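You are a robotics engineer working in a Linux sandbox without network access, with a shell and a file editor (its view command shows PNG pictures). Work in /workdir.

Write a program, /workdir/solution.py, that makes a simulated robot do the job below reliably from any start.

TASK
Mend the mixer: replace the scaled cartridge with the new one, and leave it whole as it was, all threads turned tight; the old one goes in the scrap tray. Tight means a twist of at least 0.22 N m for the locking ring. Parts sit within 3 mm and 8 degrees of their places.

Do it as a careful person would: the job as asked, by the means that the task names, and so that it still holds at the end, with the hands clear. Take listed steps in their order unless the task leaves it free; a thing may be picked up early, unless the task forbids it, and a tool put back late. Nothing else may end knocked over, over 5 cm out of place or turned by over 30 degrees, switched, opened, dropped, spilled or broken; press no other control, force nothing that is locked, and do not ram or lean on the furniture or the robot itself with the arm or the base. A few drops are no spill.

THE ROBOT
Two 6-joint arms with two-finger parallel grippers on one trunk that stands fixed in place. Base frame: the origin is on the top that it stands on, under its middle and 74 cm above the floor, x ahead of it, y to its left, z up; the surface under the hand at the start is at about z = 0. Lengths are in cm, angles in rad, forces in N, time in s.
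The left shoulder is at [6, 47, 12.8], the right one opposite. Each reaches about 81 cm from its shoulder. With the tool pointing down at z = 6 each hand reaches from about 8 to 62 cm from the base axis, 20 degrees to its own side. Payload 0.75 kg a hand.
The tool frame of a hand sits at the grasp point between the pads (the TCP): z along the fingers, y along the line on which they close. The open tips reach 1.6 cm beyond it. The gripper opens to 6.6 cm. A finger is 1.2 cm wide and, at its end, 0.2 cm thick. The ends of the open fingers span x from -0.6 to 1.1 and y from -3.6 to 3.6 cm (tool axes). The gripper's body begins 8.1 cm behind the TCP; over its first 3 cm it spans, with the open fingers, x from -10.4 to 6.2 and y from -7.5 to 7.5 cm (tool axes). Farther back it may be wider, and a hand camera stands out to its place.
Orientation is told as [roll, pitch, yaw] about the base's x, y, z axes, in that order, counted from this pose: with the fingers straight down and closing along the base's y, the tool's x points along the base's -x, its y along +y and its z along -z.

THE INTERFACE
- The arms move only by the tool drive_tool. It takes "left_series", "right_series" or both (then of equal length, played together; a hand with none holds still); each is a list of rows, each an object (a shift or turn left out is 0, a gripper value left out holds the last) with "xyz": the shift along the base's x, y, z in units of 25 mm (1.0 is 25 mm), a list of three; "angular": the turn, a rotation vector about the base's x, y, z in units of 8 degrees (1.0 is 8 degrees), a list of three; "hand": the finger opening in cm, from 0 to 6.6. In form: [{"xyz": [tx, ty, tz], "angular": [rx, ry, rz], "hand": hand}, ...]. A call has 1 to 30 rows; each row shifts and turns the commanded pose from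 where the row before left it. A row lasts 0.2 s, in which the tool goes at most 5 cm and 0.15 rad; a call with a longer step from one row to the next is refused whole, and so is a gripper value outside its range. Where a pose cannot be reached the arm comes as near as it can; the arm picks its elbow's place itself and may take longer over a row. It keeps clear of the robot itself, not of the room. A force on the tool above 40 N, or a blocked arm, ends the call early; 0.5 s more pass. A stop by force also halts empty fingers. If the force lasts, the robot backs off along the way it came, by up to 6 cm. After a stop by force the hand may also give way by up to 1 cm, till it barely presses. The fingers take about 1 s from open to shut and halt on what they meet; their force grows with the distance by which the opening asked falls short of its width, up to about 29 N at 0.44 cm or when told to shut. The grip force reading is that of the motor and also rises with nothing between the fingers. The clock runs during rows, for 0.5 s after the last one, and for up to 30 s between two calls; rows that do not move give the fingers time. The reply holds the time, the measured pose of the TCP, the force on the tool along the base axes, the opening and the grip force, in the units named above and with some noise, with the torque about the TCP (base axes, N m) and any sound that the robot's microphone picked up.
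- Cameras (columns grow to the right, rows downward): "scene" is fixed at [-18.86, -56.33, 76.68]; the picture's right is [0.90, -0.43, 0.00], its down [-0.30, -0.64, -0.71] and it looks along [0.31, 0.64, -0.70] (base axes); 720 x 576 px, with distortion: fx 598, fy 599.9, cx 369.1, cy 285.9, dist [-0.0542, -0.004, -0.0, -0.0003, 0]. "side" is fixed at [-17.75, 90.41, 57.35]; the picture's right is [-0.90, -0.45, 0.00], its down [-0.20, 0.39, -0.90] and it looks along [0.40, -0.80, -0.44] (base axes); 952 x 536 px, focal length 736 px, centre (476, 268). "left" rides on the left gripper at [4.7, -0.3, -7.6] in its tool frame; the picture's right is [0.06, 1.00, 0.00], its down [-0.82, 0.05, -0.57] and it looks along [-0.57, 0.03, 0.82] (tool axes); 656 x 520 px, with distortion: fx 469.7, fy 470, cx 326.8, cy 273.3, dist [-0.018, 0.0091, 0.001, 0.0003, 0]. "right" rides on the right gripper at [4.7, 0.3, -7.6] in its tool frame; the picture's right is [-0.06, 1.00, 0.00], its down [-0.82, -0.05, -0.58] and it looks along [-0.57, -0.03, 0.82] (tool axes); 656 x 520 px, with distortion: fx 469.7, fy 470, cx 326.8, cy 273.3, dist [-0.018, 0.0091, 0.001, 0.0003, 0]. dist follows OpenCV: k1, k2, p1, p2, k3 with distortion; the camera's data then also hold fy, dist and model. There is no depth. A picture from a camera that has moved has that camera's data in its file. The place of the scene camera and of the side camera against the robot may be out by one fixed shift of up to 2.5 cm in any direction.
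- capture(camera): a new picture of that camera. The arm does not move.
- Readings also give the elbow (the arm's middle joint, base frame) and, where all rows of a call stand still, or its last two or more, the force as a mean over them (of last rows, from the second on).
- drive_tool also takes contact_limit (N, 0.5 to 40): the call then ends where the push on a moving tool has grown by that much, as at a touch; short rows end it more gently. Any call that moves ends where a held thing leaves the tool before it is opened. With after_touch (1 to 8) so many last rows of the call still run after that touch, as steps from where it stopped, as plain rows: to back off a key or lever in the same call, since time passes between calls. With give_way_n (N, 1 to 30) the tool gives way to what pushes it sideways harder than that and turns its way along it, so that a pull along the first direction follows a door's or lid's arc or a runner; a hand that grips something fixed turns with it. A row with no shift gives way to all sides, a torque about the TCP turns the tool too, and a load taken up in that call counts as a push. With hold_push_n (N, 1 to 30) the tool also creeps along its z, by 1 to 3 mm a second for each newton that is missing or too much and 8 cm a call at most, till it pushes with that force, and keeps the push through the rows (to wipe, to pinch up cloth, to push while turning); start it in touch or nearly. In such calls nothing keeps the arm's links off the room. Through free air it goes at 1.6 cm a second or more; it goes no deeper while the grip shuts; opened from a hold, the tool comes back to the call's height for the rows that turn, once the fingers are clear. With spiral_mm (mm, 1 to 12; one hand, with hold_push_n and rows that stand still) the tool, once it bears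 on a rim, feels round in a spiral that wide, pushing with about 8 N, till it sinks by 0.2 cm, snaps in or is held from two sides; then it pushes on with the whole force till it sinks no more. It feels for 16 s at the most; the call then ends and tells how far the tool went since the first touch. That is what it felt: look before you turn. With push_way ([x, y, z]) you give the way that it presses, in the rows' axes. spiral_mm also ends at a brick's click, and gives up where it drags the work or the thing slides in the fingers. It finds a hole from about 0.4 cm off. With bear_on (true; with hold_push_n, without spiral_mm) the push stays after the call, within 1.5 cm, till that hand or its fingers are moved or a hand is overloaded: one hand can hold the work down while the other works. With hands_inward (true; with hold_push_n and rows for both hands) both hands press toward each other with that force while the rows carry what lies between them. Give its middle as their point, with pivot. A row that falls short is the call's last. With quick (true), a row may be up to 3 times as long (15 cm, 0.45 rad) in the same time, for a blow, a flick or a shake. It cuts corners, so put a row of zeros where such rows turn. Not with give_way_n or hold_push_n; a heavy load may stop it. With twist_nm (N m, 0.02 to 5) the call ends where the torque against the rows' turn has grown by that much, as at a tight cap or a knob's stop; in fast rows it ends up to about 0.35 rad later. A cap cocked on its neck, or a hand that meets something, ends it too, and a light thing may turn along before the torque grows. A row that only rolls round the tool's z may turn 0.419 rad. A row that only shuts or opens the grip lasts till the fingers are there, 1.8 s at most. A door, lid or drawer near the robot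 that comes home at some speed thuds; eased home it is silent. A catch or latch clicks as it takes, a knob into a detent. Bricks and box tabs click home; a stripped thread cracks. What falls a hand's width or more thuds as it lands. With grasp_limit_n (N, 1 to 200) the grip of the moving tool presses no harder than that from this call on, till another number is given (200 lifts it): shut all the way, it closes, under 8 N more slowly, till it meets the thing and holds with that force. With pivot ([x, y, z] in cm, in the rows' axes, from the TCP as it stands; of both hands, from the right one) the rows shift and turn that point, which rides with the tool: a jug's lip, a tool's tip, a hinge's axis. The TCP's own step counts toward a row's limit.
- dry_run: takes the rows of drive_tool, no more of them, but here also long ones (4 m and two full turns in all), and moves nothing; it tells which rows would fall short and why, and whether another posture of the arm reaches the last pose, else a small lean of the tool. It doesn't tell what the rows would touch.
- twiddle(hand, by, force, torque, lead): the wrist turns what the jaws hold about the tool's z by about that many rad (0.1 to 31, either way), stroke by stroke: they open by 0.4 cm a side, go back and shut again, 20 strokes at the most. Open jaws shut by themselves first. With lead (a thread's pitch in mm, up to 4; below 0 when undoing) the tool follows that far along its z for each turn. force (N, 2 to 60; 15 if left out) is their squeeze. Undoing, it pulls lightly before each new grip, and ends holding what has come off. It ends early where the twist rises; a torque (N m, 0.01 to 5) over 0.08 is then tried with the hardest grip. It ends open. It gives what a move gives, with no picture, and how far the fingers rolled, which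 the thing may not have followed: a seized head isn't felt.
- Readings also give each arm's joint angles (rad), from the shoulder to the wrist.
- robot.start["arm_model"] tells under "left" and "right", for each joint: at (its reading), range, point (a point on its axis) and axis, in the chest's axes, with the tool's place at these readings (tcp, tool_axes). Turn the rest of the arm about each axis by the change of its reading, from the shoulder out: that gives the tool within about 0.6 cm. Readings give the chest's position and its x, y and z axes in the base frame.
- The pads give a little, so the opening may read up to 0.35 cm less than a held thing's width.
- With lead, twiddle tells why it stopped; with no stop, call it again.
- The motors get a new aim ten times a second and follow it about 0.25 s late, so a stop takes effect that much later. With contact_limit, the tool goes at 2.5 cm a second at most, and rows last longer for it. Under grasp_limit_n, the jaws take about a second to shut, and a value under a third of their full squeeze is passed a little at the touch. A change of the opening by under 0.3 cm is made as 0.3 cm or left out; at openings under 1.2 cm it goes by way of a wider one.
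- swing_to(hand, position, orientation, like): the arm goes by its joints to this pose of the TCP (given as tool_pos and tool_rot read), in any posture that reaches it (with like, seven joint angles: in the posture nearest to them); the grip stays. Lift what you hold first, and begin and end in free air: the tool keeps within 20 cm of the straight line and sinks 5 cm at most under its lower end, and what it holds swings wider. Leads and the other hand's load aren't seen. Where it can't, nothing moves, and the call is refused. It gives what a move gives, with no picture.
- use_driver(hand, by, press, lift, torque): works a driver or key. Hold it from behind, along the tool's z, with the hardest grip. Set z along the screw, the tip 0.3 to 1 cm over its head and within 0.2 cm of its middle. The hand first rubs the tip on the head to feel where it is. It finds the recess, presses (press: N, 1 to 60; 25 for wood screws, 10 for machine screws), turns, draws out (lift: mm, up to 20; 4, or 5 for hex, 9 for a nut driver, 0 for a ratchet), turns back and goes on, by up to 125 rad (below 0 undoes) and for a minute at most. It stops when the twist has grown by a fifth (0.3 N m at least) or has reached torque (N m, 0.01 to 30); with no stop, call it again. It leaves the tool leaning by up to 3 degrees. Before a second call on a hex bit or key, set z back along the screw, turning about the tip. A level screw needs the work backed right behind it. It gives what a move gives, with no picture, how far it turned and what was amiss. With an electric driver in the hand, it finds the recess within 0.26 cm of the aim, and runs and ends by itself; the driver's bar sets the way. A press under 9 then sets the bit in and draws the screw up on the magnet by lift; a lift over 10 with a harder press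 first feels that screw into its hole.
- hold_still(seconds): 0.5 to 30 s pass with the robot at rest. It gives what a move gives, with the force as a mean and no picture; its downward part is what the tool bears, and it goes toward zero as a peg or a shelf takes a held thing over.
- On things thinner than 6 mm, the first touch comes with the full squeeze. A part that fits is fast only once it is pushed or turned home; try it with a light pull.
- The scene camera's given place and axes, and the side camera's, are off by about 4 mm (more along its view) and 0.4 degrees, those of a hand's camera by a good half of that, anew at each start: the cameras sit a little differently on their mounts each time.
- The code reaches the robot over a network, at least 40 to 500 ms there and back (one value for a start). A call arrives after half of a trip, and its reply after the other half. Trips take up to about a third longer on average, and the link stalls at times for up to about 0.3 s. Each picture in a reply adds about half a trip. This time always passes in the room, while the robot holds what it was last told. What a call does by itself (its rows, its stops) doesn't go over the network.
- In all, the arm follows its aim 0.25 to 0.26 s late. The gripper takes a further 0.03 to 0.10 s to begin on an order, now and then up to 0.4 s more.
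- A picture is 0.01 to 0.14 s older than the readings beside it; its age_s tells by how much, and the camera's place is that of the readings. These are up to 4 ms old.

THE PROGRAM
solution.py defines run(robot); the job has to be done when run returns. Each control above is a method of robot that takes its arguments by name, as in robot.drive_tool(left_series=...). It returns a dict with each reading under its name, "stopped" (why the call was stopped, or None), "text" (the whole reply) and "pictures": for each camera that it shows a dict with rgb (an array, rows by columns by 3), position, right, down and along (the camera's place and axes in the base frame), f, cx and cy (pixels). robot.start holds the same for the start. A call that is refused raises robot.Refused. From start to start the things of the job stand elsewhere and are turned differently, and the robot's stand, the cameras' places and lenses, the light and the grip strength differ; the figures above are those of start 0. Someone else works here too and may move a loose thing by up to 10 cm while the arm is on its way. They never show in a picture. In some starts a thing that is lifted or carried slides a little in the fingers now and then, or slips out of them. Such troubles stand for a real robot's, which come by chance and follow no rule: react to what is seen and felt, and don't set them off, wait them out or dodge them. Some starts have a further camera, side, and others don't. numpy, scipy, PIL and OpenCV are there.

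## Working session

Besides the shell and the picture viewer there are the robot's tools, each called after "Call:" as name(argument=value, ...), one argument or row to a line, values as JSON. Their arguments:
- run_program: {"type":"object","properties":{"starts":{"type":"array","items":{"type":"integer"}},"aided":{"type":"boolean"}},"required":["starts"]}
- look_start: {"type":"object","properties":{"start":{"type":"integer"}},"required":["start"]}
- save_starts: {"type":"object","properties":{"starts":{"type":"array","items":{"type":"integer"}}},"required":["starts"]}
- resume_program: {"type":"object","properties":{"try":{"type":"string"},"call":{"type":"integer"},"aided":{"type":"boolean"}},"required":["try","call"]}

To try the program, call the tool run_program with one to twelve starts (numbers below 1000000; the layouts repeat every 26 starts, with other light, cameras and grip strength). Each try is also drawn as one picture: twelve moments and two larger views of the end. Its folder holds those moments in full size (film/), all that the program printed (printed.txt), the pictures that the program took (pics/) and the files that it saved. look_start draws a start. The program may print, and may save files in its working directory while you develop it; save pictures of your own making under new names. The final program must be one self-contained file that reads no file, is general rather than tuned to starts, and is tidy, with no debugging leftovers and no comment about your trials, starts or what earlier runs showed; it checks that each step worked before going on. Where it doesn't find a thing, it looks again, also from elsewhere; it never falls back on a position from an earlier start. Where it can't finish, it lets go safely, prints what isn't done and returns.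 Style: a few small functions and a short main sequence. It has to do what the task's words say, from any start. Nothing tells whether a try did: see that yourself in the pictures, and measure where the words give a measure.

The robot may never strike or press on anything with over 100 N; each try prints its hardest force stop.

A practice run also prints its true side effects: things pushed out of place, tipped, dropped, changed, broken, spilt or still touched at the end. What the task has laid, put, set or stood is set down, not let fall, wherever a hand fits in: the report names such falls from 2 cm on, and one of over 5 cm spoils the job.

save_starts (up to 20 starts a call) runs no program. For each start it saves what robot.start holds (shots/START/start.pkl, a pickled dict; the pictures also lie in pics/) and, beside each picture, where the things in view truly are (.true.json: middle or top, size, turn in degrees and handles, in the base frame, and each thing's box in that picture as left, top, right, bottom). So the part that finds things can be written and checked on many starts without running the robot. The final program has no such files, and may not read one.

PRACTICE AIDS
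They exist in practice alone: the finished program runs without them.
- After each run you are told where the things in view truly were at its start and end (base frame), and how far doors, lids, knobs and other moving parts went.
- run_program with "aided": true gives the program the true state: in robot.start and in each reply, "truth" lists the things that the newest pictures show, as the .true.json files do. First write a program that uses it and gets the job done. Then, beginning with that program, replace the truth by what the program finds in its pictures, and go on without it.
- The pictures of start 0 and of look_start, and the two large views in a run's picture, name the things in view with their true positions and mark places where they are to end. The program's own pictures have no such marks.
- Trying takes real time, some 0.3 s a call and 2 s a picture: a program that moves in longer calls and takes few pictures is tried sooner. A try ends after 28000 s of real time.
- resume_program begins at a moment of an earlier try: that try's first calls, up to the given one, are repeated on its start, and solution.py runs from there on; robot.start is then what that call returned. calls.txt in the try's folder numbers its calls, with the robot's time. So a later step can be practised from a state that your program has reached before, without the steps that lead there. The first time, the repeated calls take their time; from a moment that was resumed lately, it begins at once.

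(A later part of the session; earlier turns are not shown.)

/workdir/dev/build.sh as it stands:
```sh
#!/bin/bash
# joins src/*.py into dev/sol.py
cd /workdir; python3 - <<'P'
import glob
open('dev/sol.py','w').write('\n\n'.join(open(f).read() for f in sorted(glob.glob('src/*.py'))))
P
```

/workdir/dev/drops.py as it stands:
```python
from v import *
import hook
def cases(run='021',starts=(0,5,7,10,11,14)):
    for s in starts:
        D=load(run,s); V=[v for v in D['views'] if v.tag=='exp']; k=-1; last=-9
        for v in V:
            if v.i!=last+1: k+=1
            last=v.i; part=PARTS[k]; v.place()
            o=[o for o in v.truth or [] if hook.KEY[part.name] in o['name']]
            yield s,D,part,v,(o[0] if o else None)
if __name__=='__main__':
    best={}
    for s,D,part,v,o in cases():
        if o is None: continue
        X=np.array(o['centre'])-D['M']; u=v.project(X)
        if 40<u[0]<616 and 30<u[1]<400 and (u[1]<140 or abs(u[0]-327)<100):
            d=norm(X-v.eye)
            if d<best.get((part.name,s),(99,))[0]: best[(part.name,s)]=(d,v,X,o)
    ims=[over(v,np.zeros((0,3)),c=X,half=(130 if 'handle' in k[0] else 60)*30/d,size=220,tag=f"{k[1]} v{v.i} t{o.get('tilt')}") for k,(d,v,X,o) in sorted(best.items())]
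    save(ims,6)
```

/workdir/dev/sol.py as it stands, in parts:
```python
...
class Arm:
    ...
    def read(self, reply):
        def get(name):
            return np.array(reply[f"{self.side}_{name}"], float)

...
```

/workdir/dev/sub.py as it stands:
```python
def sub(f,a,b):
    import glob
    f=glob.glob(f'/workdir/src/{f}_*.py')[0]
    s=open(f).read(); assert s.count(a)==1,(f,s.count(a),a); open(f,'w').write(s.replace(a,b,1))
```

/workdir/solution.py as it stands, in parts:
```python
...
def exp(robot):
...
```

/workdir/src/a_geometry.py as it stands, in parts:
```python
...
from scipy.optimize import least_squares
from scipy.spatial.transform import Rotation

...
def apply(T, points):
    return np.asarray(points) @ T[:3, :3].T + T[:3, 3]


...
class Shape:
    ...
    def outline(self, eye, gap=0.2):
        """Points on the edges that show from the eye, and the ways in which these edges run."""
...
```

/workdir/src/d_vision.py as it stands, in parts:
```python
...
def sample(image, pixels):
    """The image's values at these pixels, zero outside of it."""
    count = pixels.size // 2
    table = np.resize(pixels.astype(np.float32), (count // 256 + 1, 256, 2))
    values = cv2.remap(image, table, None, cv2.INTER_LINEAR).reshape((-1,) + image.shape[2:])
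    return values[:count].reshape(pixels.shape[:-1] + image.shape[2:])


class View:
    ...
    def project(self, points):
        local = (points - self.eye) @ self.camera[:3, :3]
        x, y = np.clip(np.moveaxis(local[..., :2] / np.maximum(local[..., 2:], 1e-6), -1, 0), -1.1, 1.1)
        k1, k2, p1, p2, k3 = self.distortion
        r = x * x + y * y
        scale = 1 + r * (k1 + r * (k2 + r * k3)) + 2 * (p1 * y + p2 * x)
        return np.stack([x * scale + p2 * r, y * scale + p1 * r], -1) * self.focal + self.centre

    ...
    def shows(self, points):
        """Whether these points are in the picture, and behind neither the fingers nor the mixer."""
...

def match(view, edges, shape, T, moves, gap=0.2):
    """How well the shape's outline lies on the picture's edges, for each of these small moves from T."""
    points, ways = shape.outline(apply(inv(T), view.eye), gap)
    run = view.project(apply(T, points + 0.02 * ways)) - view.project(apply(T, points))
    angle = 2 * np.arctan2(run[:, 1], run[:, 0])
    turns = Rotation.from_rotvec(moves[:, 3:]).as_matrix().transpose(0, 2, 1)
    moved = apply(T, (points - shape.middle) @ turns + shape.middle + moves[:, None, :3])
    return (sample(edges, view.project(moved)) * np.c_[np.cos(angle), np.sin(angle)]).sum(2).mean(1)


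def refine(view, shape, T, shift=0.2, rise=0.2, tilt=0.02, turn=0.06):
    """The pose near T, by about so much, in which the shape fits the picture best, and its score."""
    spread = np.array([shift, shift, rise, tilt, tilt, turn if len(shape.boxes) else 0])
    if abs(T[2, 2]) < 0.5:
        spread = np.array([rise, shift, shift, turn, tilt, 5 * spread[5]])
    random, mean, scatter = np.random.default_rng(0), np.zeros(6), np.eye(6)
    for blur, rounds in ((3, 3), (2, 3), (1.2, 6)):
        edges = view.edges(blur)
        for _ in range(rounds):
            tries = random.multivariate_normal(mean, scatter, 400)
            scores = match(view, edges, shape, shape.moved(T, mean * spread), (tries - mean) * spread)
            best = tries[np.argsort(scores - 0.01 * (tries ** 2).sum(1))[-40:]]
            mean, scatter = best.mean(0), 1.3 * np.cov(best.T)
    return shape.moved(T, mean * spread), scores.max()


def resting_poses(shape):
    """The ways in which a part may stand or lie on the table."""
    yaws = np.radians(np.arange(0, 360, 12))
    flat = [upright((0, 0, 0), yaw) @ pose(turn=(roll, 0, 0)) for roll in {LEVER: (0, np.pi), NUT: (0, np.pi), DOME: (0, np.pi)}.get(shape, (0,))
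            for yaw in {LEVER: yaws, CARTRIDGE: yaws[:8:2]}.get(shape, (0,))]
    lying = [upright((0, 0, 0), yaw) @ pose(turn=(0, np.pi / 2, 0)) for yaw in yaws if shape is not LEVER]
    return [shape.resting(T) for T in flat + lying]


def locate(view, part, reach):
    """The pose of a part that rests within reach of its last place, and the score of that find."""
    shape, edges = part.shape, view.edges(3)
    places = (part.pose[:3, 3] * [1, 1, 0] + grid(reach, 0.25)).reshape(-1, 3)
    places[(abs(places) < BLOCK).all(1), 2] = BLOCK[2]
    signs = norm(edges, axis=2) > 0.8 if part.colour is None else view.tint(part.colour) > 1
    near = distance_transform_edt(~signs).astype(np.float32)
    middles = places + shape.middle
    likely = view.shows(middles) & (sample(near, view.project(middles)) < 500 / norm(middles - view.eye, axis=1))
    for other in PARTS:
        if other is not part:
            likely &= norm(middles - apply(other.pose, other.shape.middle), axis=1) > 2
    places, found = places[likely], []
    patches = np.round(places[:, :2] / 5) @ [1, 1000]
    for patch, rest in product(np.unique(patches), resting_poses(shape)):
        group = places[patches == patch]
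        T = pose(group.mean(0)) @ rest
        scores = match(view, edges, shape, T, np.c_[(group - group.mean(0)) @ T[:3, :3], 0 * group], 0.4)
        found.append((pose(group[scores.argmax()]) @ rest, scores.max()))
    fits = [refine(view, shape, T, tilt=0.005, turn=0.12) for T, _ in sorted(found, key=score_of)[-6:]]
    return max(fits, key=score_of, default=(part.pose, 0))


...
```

View /workdir/out/b.png

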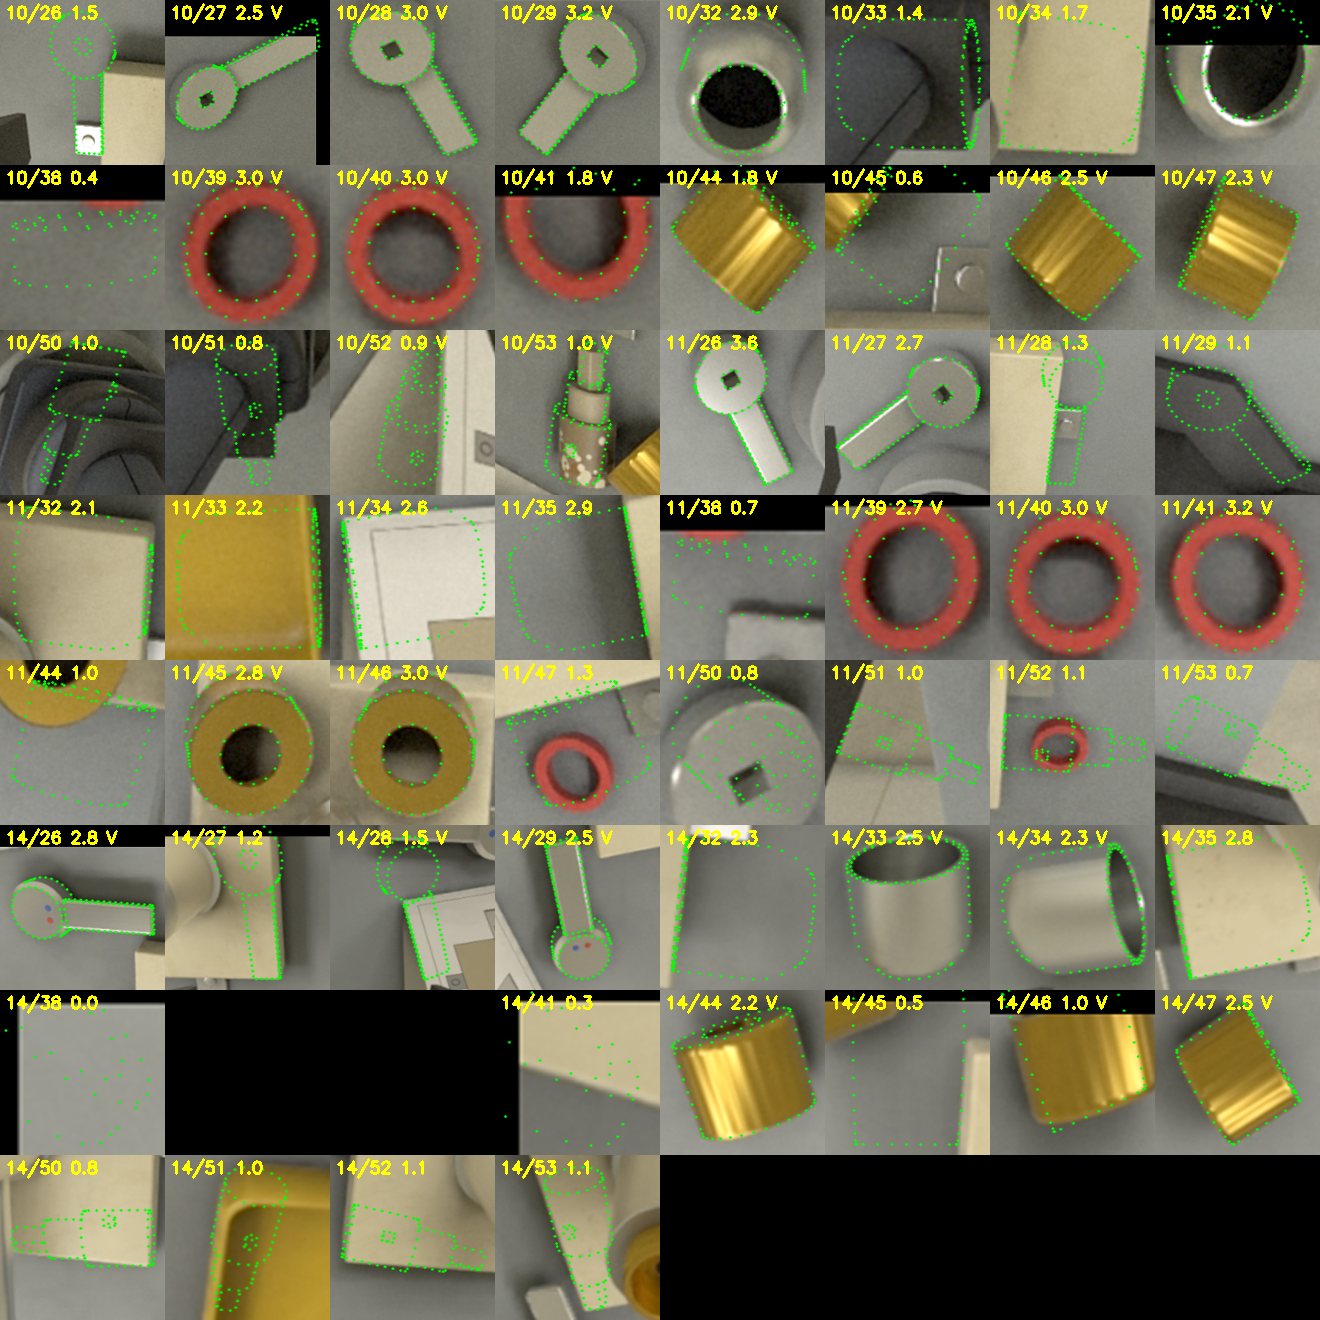

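```bash
cd /workdir && python3 - <<'P'
s=open('src/d_vision.py').read()
a=s.index('def match('); b=s.index('def resting_poses(')
s=s[:a]+'''def match(view, edges, shape, T, moves, gap=0.2):
    """How strong an edge the picture has along each bit of the shape's outline, for each of these small moves from T."""
    points, ways = shape.outline(apply(inv(T), view.eye), gap)
    pixels = view.project(apply(T, points))
    spacing = gap * view.focal[0] / norm(T[:3, 3] - view.eye)
    crowd = np.exp(-(cdist(pixels, pixels) / (0.6 * spacing)) ** 2).sum(1)  # bits that coincide count once
    run = view.project(apply(T, points + 0.02 * ways)) - pixels
    angle = 2 * np.arctan2(run[:, 1], run[:, 0])
    turns = Rotation.from_rotvec(moves[:, 3:]).as_matrix().transpose(0, 2, 1)
    moved = apply(T, (points - shape.middle) @ turns + shape.middle + moves[:, None, :3])
    strength = (sample(edges, view.project(moved)) * np.c_[np.cos(angle), np.sin(angle)]).sum(2)
    return [np.average(values, 1, 1 / crowd) for values in (strength, np.clip(strength / 1.3, 0, 1))]


def refine(view, shape, T, shift=0.2, rise=0.2, tilt=0.02, turn=0.06):
    """The pose near T, by about so much, in which the shape fits the picture best, and the share of it that shows."""
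    spread = np.array([shift, shift, rise, tilt, tilt, turn if len(shape.boxes) else 0])
    if abs(T[2, 2]) < 0.5:
        spread = np.array([rise, shift, shift, turn, tilt, 5 * spread[5]])
    random, mean, scatter = np.random.default_rng(0), np.zeros(6), np.eye(6)
    for blur, rounds in ((3, 3), (2, 3), (1.2, 6)):
        edges = view.edges(blur)
        for _ in range(rounds):
            tries = random.multivariate_normal(mean, scatter, 400)
            scores, shares = match(view, edges, shape, shape.moved(T, mean * spread), (tries - mean) * spread)
            best = tries[np.argsort(scores - 0.01 * (tries ** 2).sum(1))[-40:]]
            mean, scatter = best.mean(0), 1.3 * np.cov(best.T)
    return shape.moved(T, mean * spread), shares[scores.argmax()]


'''+s[b:]
s=s.replace("scores = match(view, edges, shape, T, np.c_[(group - group.mean(0)) @ T[:3, :3], 0 * group], 0.4)","scores = np.multiply(*match(view, edges, shape, T, np.c_[(group - group.mean(0)) @ T[:3, :3], 0 * group], 0.4))")
open('src/d_vision.py','w').write(s)
import sys; sys.path.insert(0,'dev')
from sub import sub
sub('a','from scipy.spatial.transform','from scipy.spatial.distance import cdist\nfrom scipy.spatial.transform')
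P
dev/build.sh; cd dev; cat > drop3.sh <<'E'
(python3 drop2.py 0,5,7 a > /tmp/a.txt &  python3 drop2.py 10,11,14 b > /tmp/b.txt; wait); cat /tmp/a.txt /tmp/b.txt | tr '|' '\n' | python3 -c "
import sys,re,collections
D=collections.defaultdict(list)
for l in sys.stdin:
    m=re.match(r' *(\S+) (.{6}) (VIS|-) +s=(\S+) e=(\S+) up=(\S+)/(\S+)',l)
    if not m: continue
    i,p,vis,s,e,up,t=m.groups(); e=float(e); ok=e<1.5 or (p=='handle' and t=='180' and abs(e-6)<.6)
    ok=ok and (t=='None' or abs(float(up)-{'0':1,'90':0,'180':-1}.get(t,9))<.5 or p=='imiter' and up=='1')
    D[p,'true' if ok else 'MISS' if vis=='VIS' else 'false'].append((float(s),i))
for k in sorted(D): print(k,' '.join(f'{s}'+(f'({i})' if n<3 else '') for n,(s,i) in enumerate(sorted(D[k],reverse=k[1]!='true')[:10])))"
E
bash drop3.sh
```

```text
('g ring', 'MISS') 0.54(14/46)
('g ring', 'false') 0.65(11/47) 0.59(0/45) 0.56(0/46) 0.52 0.45 0.26 0.18 0.0 0.0
('g ring', 'true') 0.44(11/44) 0.77(10/44) 0.93(0/43) 0.95 0.96 0.96 0.97 0.98 0.98 1.0
('handle', 'MISS') 0.48(14/28)
('handle', 'false') 0.63(5/26) 0.62(7/25) 0.6(10/26) 0.58 0.58 0.57 0.55 0.54 0.53 0.52
('handle', 'true') 0.81(10/27) 0.82(0/28) 0.83(14/29) 0.92 0.92 0.92 0.93 0.94 0.98 0.99
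('imiter', 'false') 0.89(7/38) 0.56(5/38) 0.42(11/38) 0.3 0.28 0.19 0.01 0.01 0.0 0.0
('imiter', 'true') 0.61(10/41) 0.89(11/39) 1.0(0/37) 1.0 1.0 1.0 1.0 1.0 1.0 1.0
('shroud', 'MISS') 0.68(5/32) 0.57(10/35)
('shroud', 'false') 0.78(11/35) 0.73(11/32) 0.7(14/35) 0.65 0.65 0.65 0.63 0.63 0.63 0.61
('shroud', 'true') 0.79(7/31) 0.85(7/33) 0.88(0/32) 0.88 0.9 0.91 0.92 0.92 0.93 0.97
('tridge', 'MISS') 0.49(5/51)
('tridge', 'false') 0.59(14/51) 0.58(14/53) 0.57(10/50) 0.56 0.54 0.53 0.53 0.5 0.49 0.45
('tridge', 'true') 0.59(10/52) 0.62(10/53) 0.72(0/49) 0.72 0.74 0.74
```

```bash
cd /workdir; ls; ls src dev; wc -l src/*.py
```

```text
dev
out
pics
runs
shots
solution.py
src
src_v1
start0
dev:
__pycache__
b1.py
ba1.py
build.sh
cal2.py
cal3.py
core.py
drop2.py
drop3.sh
drops.py
fr1.py
fr2.py
fric.py
g1.py
g2.py
gm.py
hook.py
hy.py
kin.py
kin1.py
lag.py
lib.py
mont.py
o.sh
ov.py
sh.py
shape.py
slides.py
sol.py
sub.py
t1.py
tints.py
tips.py
tmp_d.py
trials.py
v.py
vis.py
wb.py
xp.py

src:
a_geometry.py
b_parts.py
c_arm.py
d_vision.py
e_bench.py
f_handling.py
g_mixer.py
  122 src/a_geometry.py
   36 src/b_parts.py
  168 src/c_arm.py
  230 src/d_vision.py
  137 src/e_bench.py
  137 src/f_handling.py
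  136 src/g_mixer.py
  966 total
```

```bash
cd /workdir; cat src/a_geometry.py src/b_parts.py src/c_arm.py
```

```text
"""Mends the mixer: takes it apart, swaps its cartridge and puts it together again.

Poses are 4 x 4 matrices, lengths are in cm. Once an arm is calibrated it works in the mixer's
frame: the origin is on the table under the mixer's axis, and the spout points along -x.
"""
from dataclasses import dataclass
from itertools import product

import cv2
import numpy as np
from numpy.linalg import inv, norm
from scipy.ndimage import binary_opening, distance_transform_edt, label, map_coordinates
from scipy.optimize import least_squares
from scipy.spatial.distance import cdist
from scipy.spatial.transform import Rotation

UP = np.array([0, 0, 1.0])
DOWNWARD = np.diag([-1.0, 1, -1, 1])


class Trouble(Exception):
    """A step did not work."""


# ---------------------------------------------------------------- geometry

def pose(at=(0, 0, 0), turn=(0, 0, 0)):
    T = np.eye(4)
    T[:3, :3], T[:3, 3] = cv2.Rodrigues(np.array(turn, float))[0], at
    return T


def frame(at, axes):
    return pose(at, Rotation.from_matrix(np.transpose(axes)).as_rotvec())


def upright(at, yaw=0.0):
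    return pose(at, UP * yaw)


def raised(T, by):
    return pose(UP * by) @ T


def turned(T, by):
    return T @ pose(turn=UP * by)


def apply(T, points):
    return np.asarray(points) @ T[:3, :3].T + T[:3, 3]


def yaw_of(T):
    return np.arctan2(-T[0, 1], T[1, 1])


def wrapped(angle):
    return (angle + np.pi) % (2 * np.pi) - np.pi


def difference(goal, T):
    """The shift and the rotation vector that lead from T to the goal."""
    return np.r_[goal[:3, 3] - T[:3, 3], Rotation.from_matrix(goal[:3, :3] @ T[:3, :3].T).as_rotvec()]


def circle(radius, z, count):
    angle = np.linspace(0, 2 * np.pi, count, endpoint=False)
    return np.c_[radius * np.cos(angle), radius * np.sin(angle), np.full(count, z)]


def grid(radius, step):
    """A square of points on the table, round the origin."""
    x, y = np.meshgrid(*[np.arange(-radius, radius + step / 2, step)] * 2)
    return np.dstack([x, y, np.zeros_like(x)])


class Shape:
    """A turned body (its radius over its height) with circular rims and attached boxes."""

    def __init__(self, profile, rims, boxes=()):
        self.profile, self.rims, self.boxes = np.array(profile, float), rims, np.array(boxes, float)
        self.radius, self.height = self.profile.max(0)
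        self.middle = UP * self.height / 2

    def resting(self, T):
        """The pose, turned like T, in which the body lies on the table over the origin."""
        T = pose(-apply(T, self.middle)) @ T
        return raised(T, -min(apply(T, circle(radius, z, 24))[:, 2].min() for radius, z in self.profile))

    def hides(self, points, eye):
        way = eye - points
        X = points + way / norm(way, axis=1, keepdims=True) * np.arange(0.08, 9, 0.08)[:, None, None]
        radius = np.interp(X[..., 2], self.profile[:, 1], self.profile[:, 0], left=0, right=0)
        inside = np.hypot(X[..., 0], X[..., 1]) < radius - 0.02
        for low, high in self.boxes:
            inside |= ((X > low + 0.01) & (X < high - 0.01)).all(-1)
        return inside.any(0)

    def straight_edges(self, eye):
        for low, high in self.boxes:
            for corner in np.array(list(np.ndindex(2, 2, 2))):
                for k in np.flatnonzero(corner == 0):
                    yield np.where(corner, high, low), np.where(corner + np.eye(3)[k], high, low)
        for (r0, z0), (r1, z1) in zip(self.profile, self.profile[1:]):
            graze = (r0 + (r1 - r0) / (z1 - z0) * (eye[2] - z0)) / (np.hypot(*eye[:2]) + 1e-6)
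            for side in (-1, 1) if abs(graze) < 1 else ():
                turn = upright((0, 0, 0), np.arctan2(eye[1], eye[0]) + side * np.arccos(graze))
                yield apply(turn, [(r0, 0, z0), (r1, 0, z1)])

    def outline(self, eye, gap=0.2):
        """Points on the edges that show from the eye, and the ways in which these edges run."""
        rings = [circle(radius, z, int(6.3 * radius / gap)) for radius, z in self.rims]
        lines = [(ring, np.cross(UP, ring)) for ring in rings]
        for a, b in self.straight_edges(eye):
            count = round(norm(b - a) / gap)
            lines.append((a + (b - a) * (np.arange(count)[:, None] + 0.5) / count, np.tile(b - a, (count, 1))))
        points, ways = (np.vstack(column) for column in zip(*lines))
        shown = ~self.hides(points, eye)
        return points[shown], ways[shown] / norm(ways[shown], axis=1, keepdims=True)

    def moved(self, T, move):
        return T @ pose(self.middle + move[:3], move[3:]) @ pose(-self.middle)
# ---------------------------------------------------------------- the parts

BLOCK = (6.03, 7.04, 2.75)  # half length, half width and height of the mixer's wooden foot
DOTS = np.array([[-0.78, 0.4, 2.3], [-0.78, -0.4, 2.3]])  # red and blue, on the handle
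RED, BRASS, BROWN, BLUE, YELLOW = np.array([[7, -7, 0], [5, 0, -5], [11, 0, -11], [-14, 0, 14], [2.5, 2.5, -5]])
PITCH = 0.15  # of the locking ring's thread


@dataclass(eq=False)
class Part:
    name: str
    shape: Shape
    colour: np.ndarray
    seat: float  # height of its foot on the mixer
    mouth: float  # height of its foot where it meets what guides it
    grip: float  # height of the TCP over its foot
    width: float  # the opening that reads in a firm grip
    pose: np.ndarray = None
    home: np.ndarray = None  # its pose in the whole mixer, as the camera sees it


BARREL = Shape([(1.25, 0), (1.25, 3.1), (0.87, 3.11), (0.87, 4.95)], [(1.25, 0), (1.25, 3.1), (0.87, 3.1), (0.87, 4.95)])
CARTRIDGE = Shape(BARREL.profile, BARREL.rims, [[(-0.4, -0.4, 4.95), (0.4, 0.4, 6.6)], [(-1.55, -0.2, 1.5), (-1.25, 0.2, 2)]])
LEVER = Shape([(2, 0), (2, 1.9), (1.7, 2.3)], [(2, 0), (1.7, 2.3)],
              [[(-8, -0.95, 1.5), (-1.9, 0.95, 2.1)], [(-0.45, -0.45, 0), (0.45, 0.45, 1)]])
DOME = Shape([(2.3, 0), (2.3, 3), (2.15, 3.55), (1.9, 4), (1.55, 4.4)], [(1.57, 4.4), (1.47, 4.4), (2.3, 0), (2.15, 0)])
COLLAR = Shape([(1.3, 0), (1.3, 0.9)], [(1.3, 0), (0.92, 0), (1.3, 0.9), (0.92, 0.9)])
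NUT = Shape([(1.95, 0), (1.95, 2.8)], [(1.95, 0), (1.62, 0), (1.95, 2.8), (0.95, 2.8)])

HANDLE = Part("handle", LEVER, None, 15.3, 16.8, 2.2, 3.9)
SHROUD = Part("shroud", DOME, None, 10.8, 14.0, 2.8, 4.42)
LIMITER = Part("heat limiter", COLLAR, RED, 14.0, 15.15, 1.85, 2.55)
RING = Part("locking ring", NUT, BRASS, 11.2, 12.7, 2.4, 3.88)
OLD = Part("scaled cartridge", CARTRIDGE, BROWN, 10.2, 12.25, 5.0, 1.65)
NEW = Part("new cartridge", CARTRIDGE, BLUE, 10.2, 12.25, 5.0, 1.65)
PARTS = (HANDLE, SHROUD, LIMITER, RING, OLD, NEW)
# ---------------------------------------------------------------- the arms

JOINTS = [0, 1, 3, 4, 5, 6]
STIFFNESS = np.array([43, 265, 227, 78, 37, 10.4])  # N m per rad
ROLL_RANGE = 2.85
REACH = 58.5  # from the shoulder to the wrist
WRIST = 20  # from there to the TCP
TRAVEL = 24  # the height at which the TCP crosses the bench
OPEN = 6.6


class Arm:
    """Kinematics, calibration and plain motions of one arm."""

    def __init__(self, robot, side):
        self.robot, self.side = robot, side
        model, chest = robot.start["arm_model"][side], robot.start["chest position"]
        self.zero, points, axes = (np.array(model[key], float)[JOINTS] for key in ("at", "point", "axis"))
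        self.points, self.axes = points + chest, axes / norm(axes, axis=1, keepdims=True)
        self.rest = frame(np.add(model["tcp"], chest), model["tool_axes"])
        self.error = np.zeros(15)  # of the joints, of the camera's mount, and the place of the base
        self.sounds, self.load, self.held = "", None, None  # the part in the fingers, its pose in the tool's frame
        self.read(robot.start)
        self.aim = self.q
        self.mount = inv(self.forward(self.q)[0]) @ camera_pose(robot.start["pictures"][side])

    def forward(self, q):
        """The tool's pose in the base frame and the Jacobian, both by the nominal model."""
        T, points, axes = np.eye(4), [], []
        for point, axis, angle in zip(self.points, self.axes, q - self.zero):
            points.append(apply(T, point))
            axes.append(T[:3, :3] @ axis)
            T = T @ pose(point, axis * angle) @ pose(-point)
        T = T @ self.rest
        return T, np.c_[np.cross(axes, T[:3, 3] - points), axes].T

    def inverse(self, goal, q):
        for _ in range(80):
            T, jacobian = self.forward(q)
            step = np.linalg.solve(jacobian, difference(goal, T))
            q = q + step * min(1, 0.2 / (abs(step[:5]).max() + 1e-12))
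            if abs(step).max() < 1e-5:
                return np.r_[q[:5], wrapped(q[5])]
        raise Trouble(f"the {self.side} arm does not reach {goal[:3, 3].round()}")

    @property
    def base(self):
        return upright(np.r_[self.error[12:14], 0], self.error[14])

    @property
    def shoulder(self):
        return apply(self.base, self.points[1])

    @property
    def tool(self):
        return self.tool_at(self.q)

    def tool_at(self, q):
        return self.base @ self.forward(q + self.error[:6])[0]

    def joints_for(self, goal):
        q = self.inverse(inv(self.base) @ goal, self.q + self.error[:6]) - self.error[:6]
        return np.r_[q[:5], wrapped(q[5])]

    def stretch(self, goal):
        wrist = apply(goal @ inv(self.rest), self.points[4])
        return norm(wrist - self.shoulder)

    def ceiling(self, at):
        """How high the TCP gets over this place, with the tool pointing down."""
        span = norm((at - self.shoulder)[:2])
        return self.shoulder[2] - WRIST + np.sqrt(max(REACH ** 2 - span ** 2, 0))

    def reaches(self, goal):
        clear = norm((goal[:3, 3] - self.shoulder)[:2]) > 18
        return clear and self.stretch(goal) < REACH and abs(self.joints_for(goal)[5]) < ROLL_RANGE

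    def read(self, reply):
        def get(name):
            return np.array(reply[f"{self.side}_{name}"], float)

        tool = pose(get("tool_pos"), Rotation.from_euler("xyz", get("tool_rot")).as_rotvec()) @ DOWNWARD
        self.q = self.inverse(tool, get("joint angles")[JOINTS])
        self.force, self.twist, self.opening = get("wrist_force"), get("torque")[2], float(get("gripper_width"))
        self.sounds += reply.get("heard") or ""
        self.stopped = reply["stopped"]
        if self.stopped:
            self.aim = self.q
        if self.load and self.opening < self.load.width - 0.5:
            part, self.load = self.load, None
            part.pose = upright(self.tool[:3, 3] * [1, 1, 0])
            raise Trouble(f"the {part.name} has slipped out of the fingers")

    def look(self):
        picture = self.robot.capture(camera=self.side)["pictures"][self.side]
        self.q = self.inverse(camera_pose(picture) @ inv(self.mount), self.q)
        return View(self, picture)

    def drive(self, *aims, step=3.0, opening=None, **options):
        """Leads the commanded pose through these joint angles, the TCP going in straight lines."""
        poses = [self.forward(self.aim)[0]]
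        for aim in aims:
            start, (end, jacobian), change = poses[-1], self.forward(aim), aim - self.aim
            shift, angle = end[:3, 3] - start[:3, 3], norm(jacobian[3:] @ change)
            count = int(max(norm(shift) / step, angle / 0.12)) + 1
            for share in np.arange(1, count + 1) / count:
                poses.append(self.forward(self.aim + share * change)[0])
                poses[-1][:3, 3] = start[:3, 3] + share * shift
            self.aim = aim
        steps = [difference(b, a) for a, b in zip(poses, poses[1:])]
        rows = [dict(xyz=list(s[:3] / 2.5), angular=list(np.degrees(s[3:]) / 8)) for s in steps] or [{}]
        if opening is not None:
            rows[0]["hand"] = opening
        for first in range(0, len(rows), 30):
            self.read(self.robot.drive_tool(**{f"{self.side}_series": rows[first:first + 30]}, **options))
            if self.stopped:
                break

    def move(self, goal):
        """Goes to a pose, leading the command by as much as the soft joints now trail it."""
        self.drive(self.joints_for(goal) + self.aim - self.q)

    def push(self, shift):
        """Only shifts the command: that goes smoothly, and lets the hand give way to what guides it."""
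        step = self.forward(self.joints_for(pose(shift) @ self.tool))[0] - self.forward(self.q)[0]
        self.drive(self.inverse(pose(step[:3, 3]) @ self.forward(self.aim)[0], self.aim))

    def steer(self, goal):
        """Corrects what is left to a goal near by."""
        error = difference(goal, self.tool)
        if norm(error[3:]) > 0.02:
            self.move(goal)
        else:
            self.push(error[:3] * [0.7, 0.7, 1])

    def travel(self, goal, opening=None):
        """Goes up, across as high as the arm can, and down to the goal."""
        start, end = self.tool, self.joints_for(goal)
        places = np.linspace(start[:3, 3], goal[:3, 3], int(norm((goal - start)[:2, 3]) / 3) + 2)
        height = max(TRAVEL if len(places) > 2 else 0, start[2, 3], goal[2, 3])
        places[:, 2] = [min(height, max(self.ceiling(place), 8)) for place in places]
        aims = np.array([self.joints_for(upright(place) @ DOWNWARD) for place in places])
        aims[:, 5] = np.linspace(self.q[5], end[5], len(aims))
        self.drive(*np.vstack([aims, end]) + self.aim - self.q, opening=opening)
        if norm((goal - self.tool)[:3, 3]) > 2.5:
            raise Trouble(f"the {self.side} arm was held up on its way ({self.stopped})")

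    def settle(self, goal):
        for _ in range(4):
            if norm((goal - self.tool)[:3, 3]) > 0.15:
                self.steer(goal)

    def descend(self, goal, step=1.0):
        """Steers down the vertical through the goal in short steps; tells whether the way was free."""
        height = self.tool[2, 3] - goal[2, 3]
        for left in np.linspace(height, 0, int(abs(height) / step) + 2)[1:]:
            self.steer(raised(goal, left))
            if self.force[2] > 11:
                return False
        return True

    def grip(self, opening):
        self.drive(opening=opening)

    def swing(self, at, yaw):
        """Goes to a place in the base frame, with the tool pointing down."""
        self.read(self.robot.swing_to(hand=self.side, position=list(at), orientation=[0, 0, yaw]))
        self.aim = self.inverse(upright(at, yaw) @ DOWNWARD, self.q)
```

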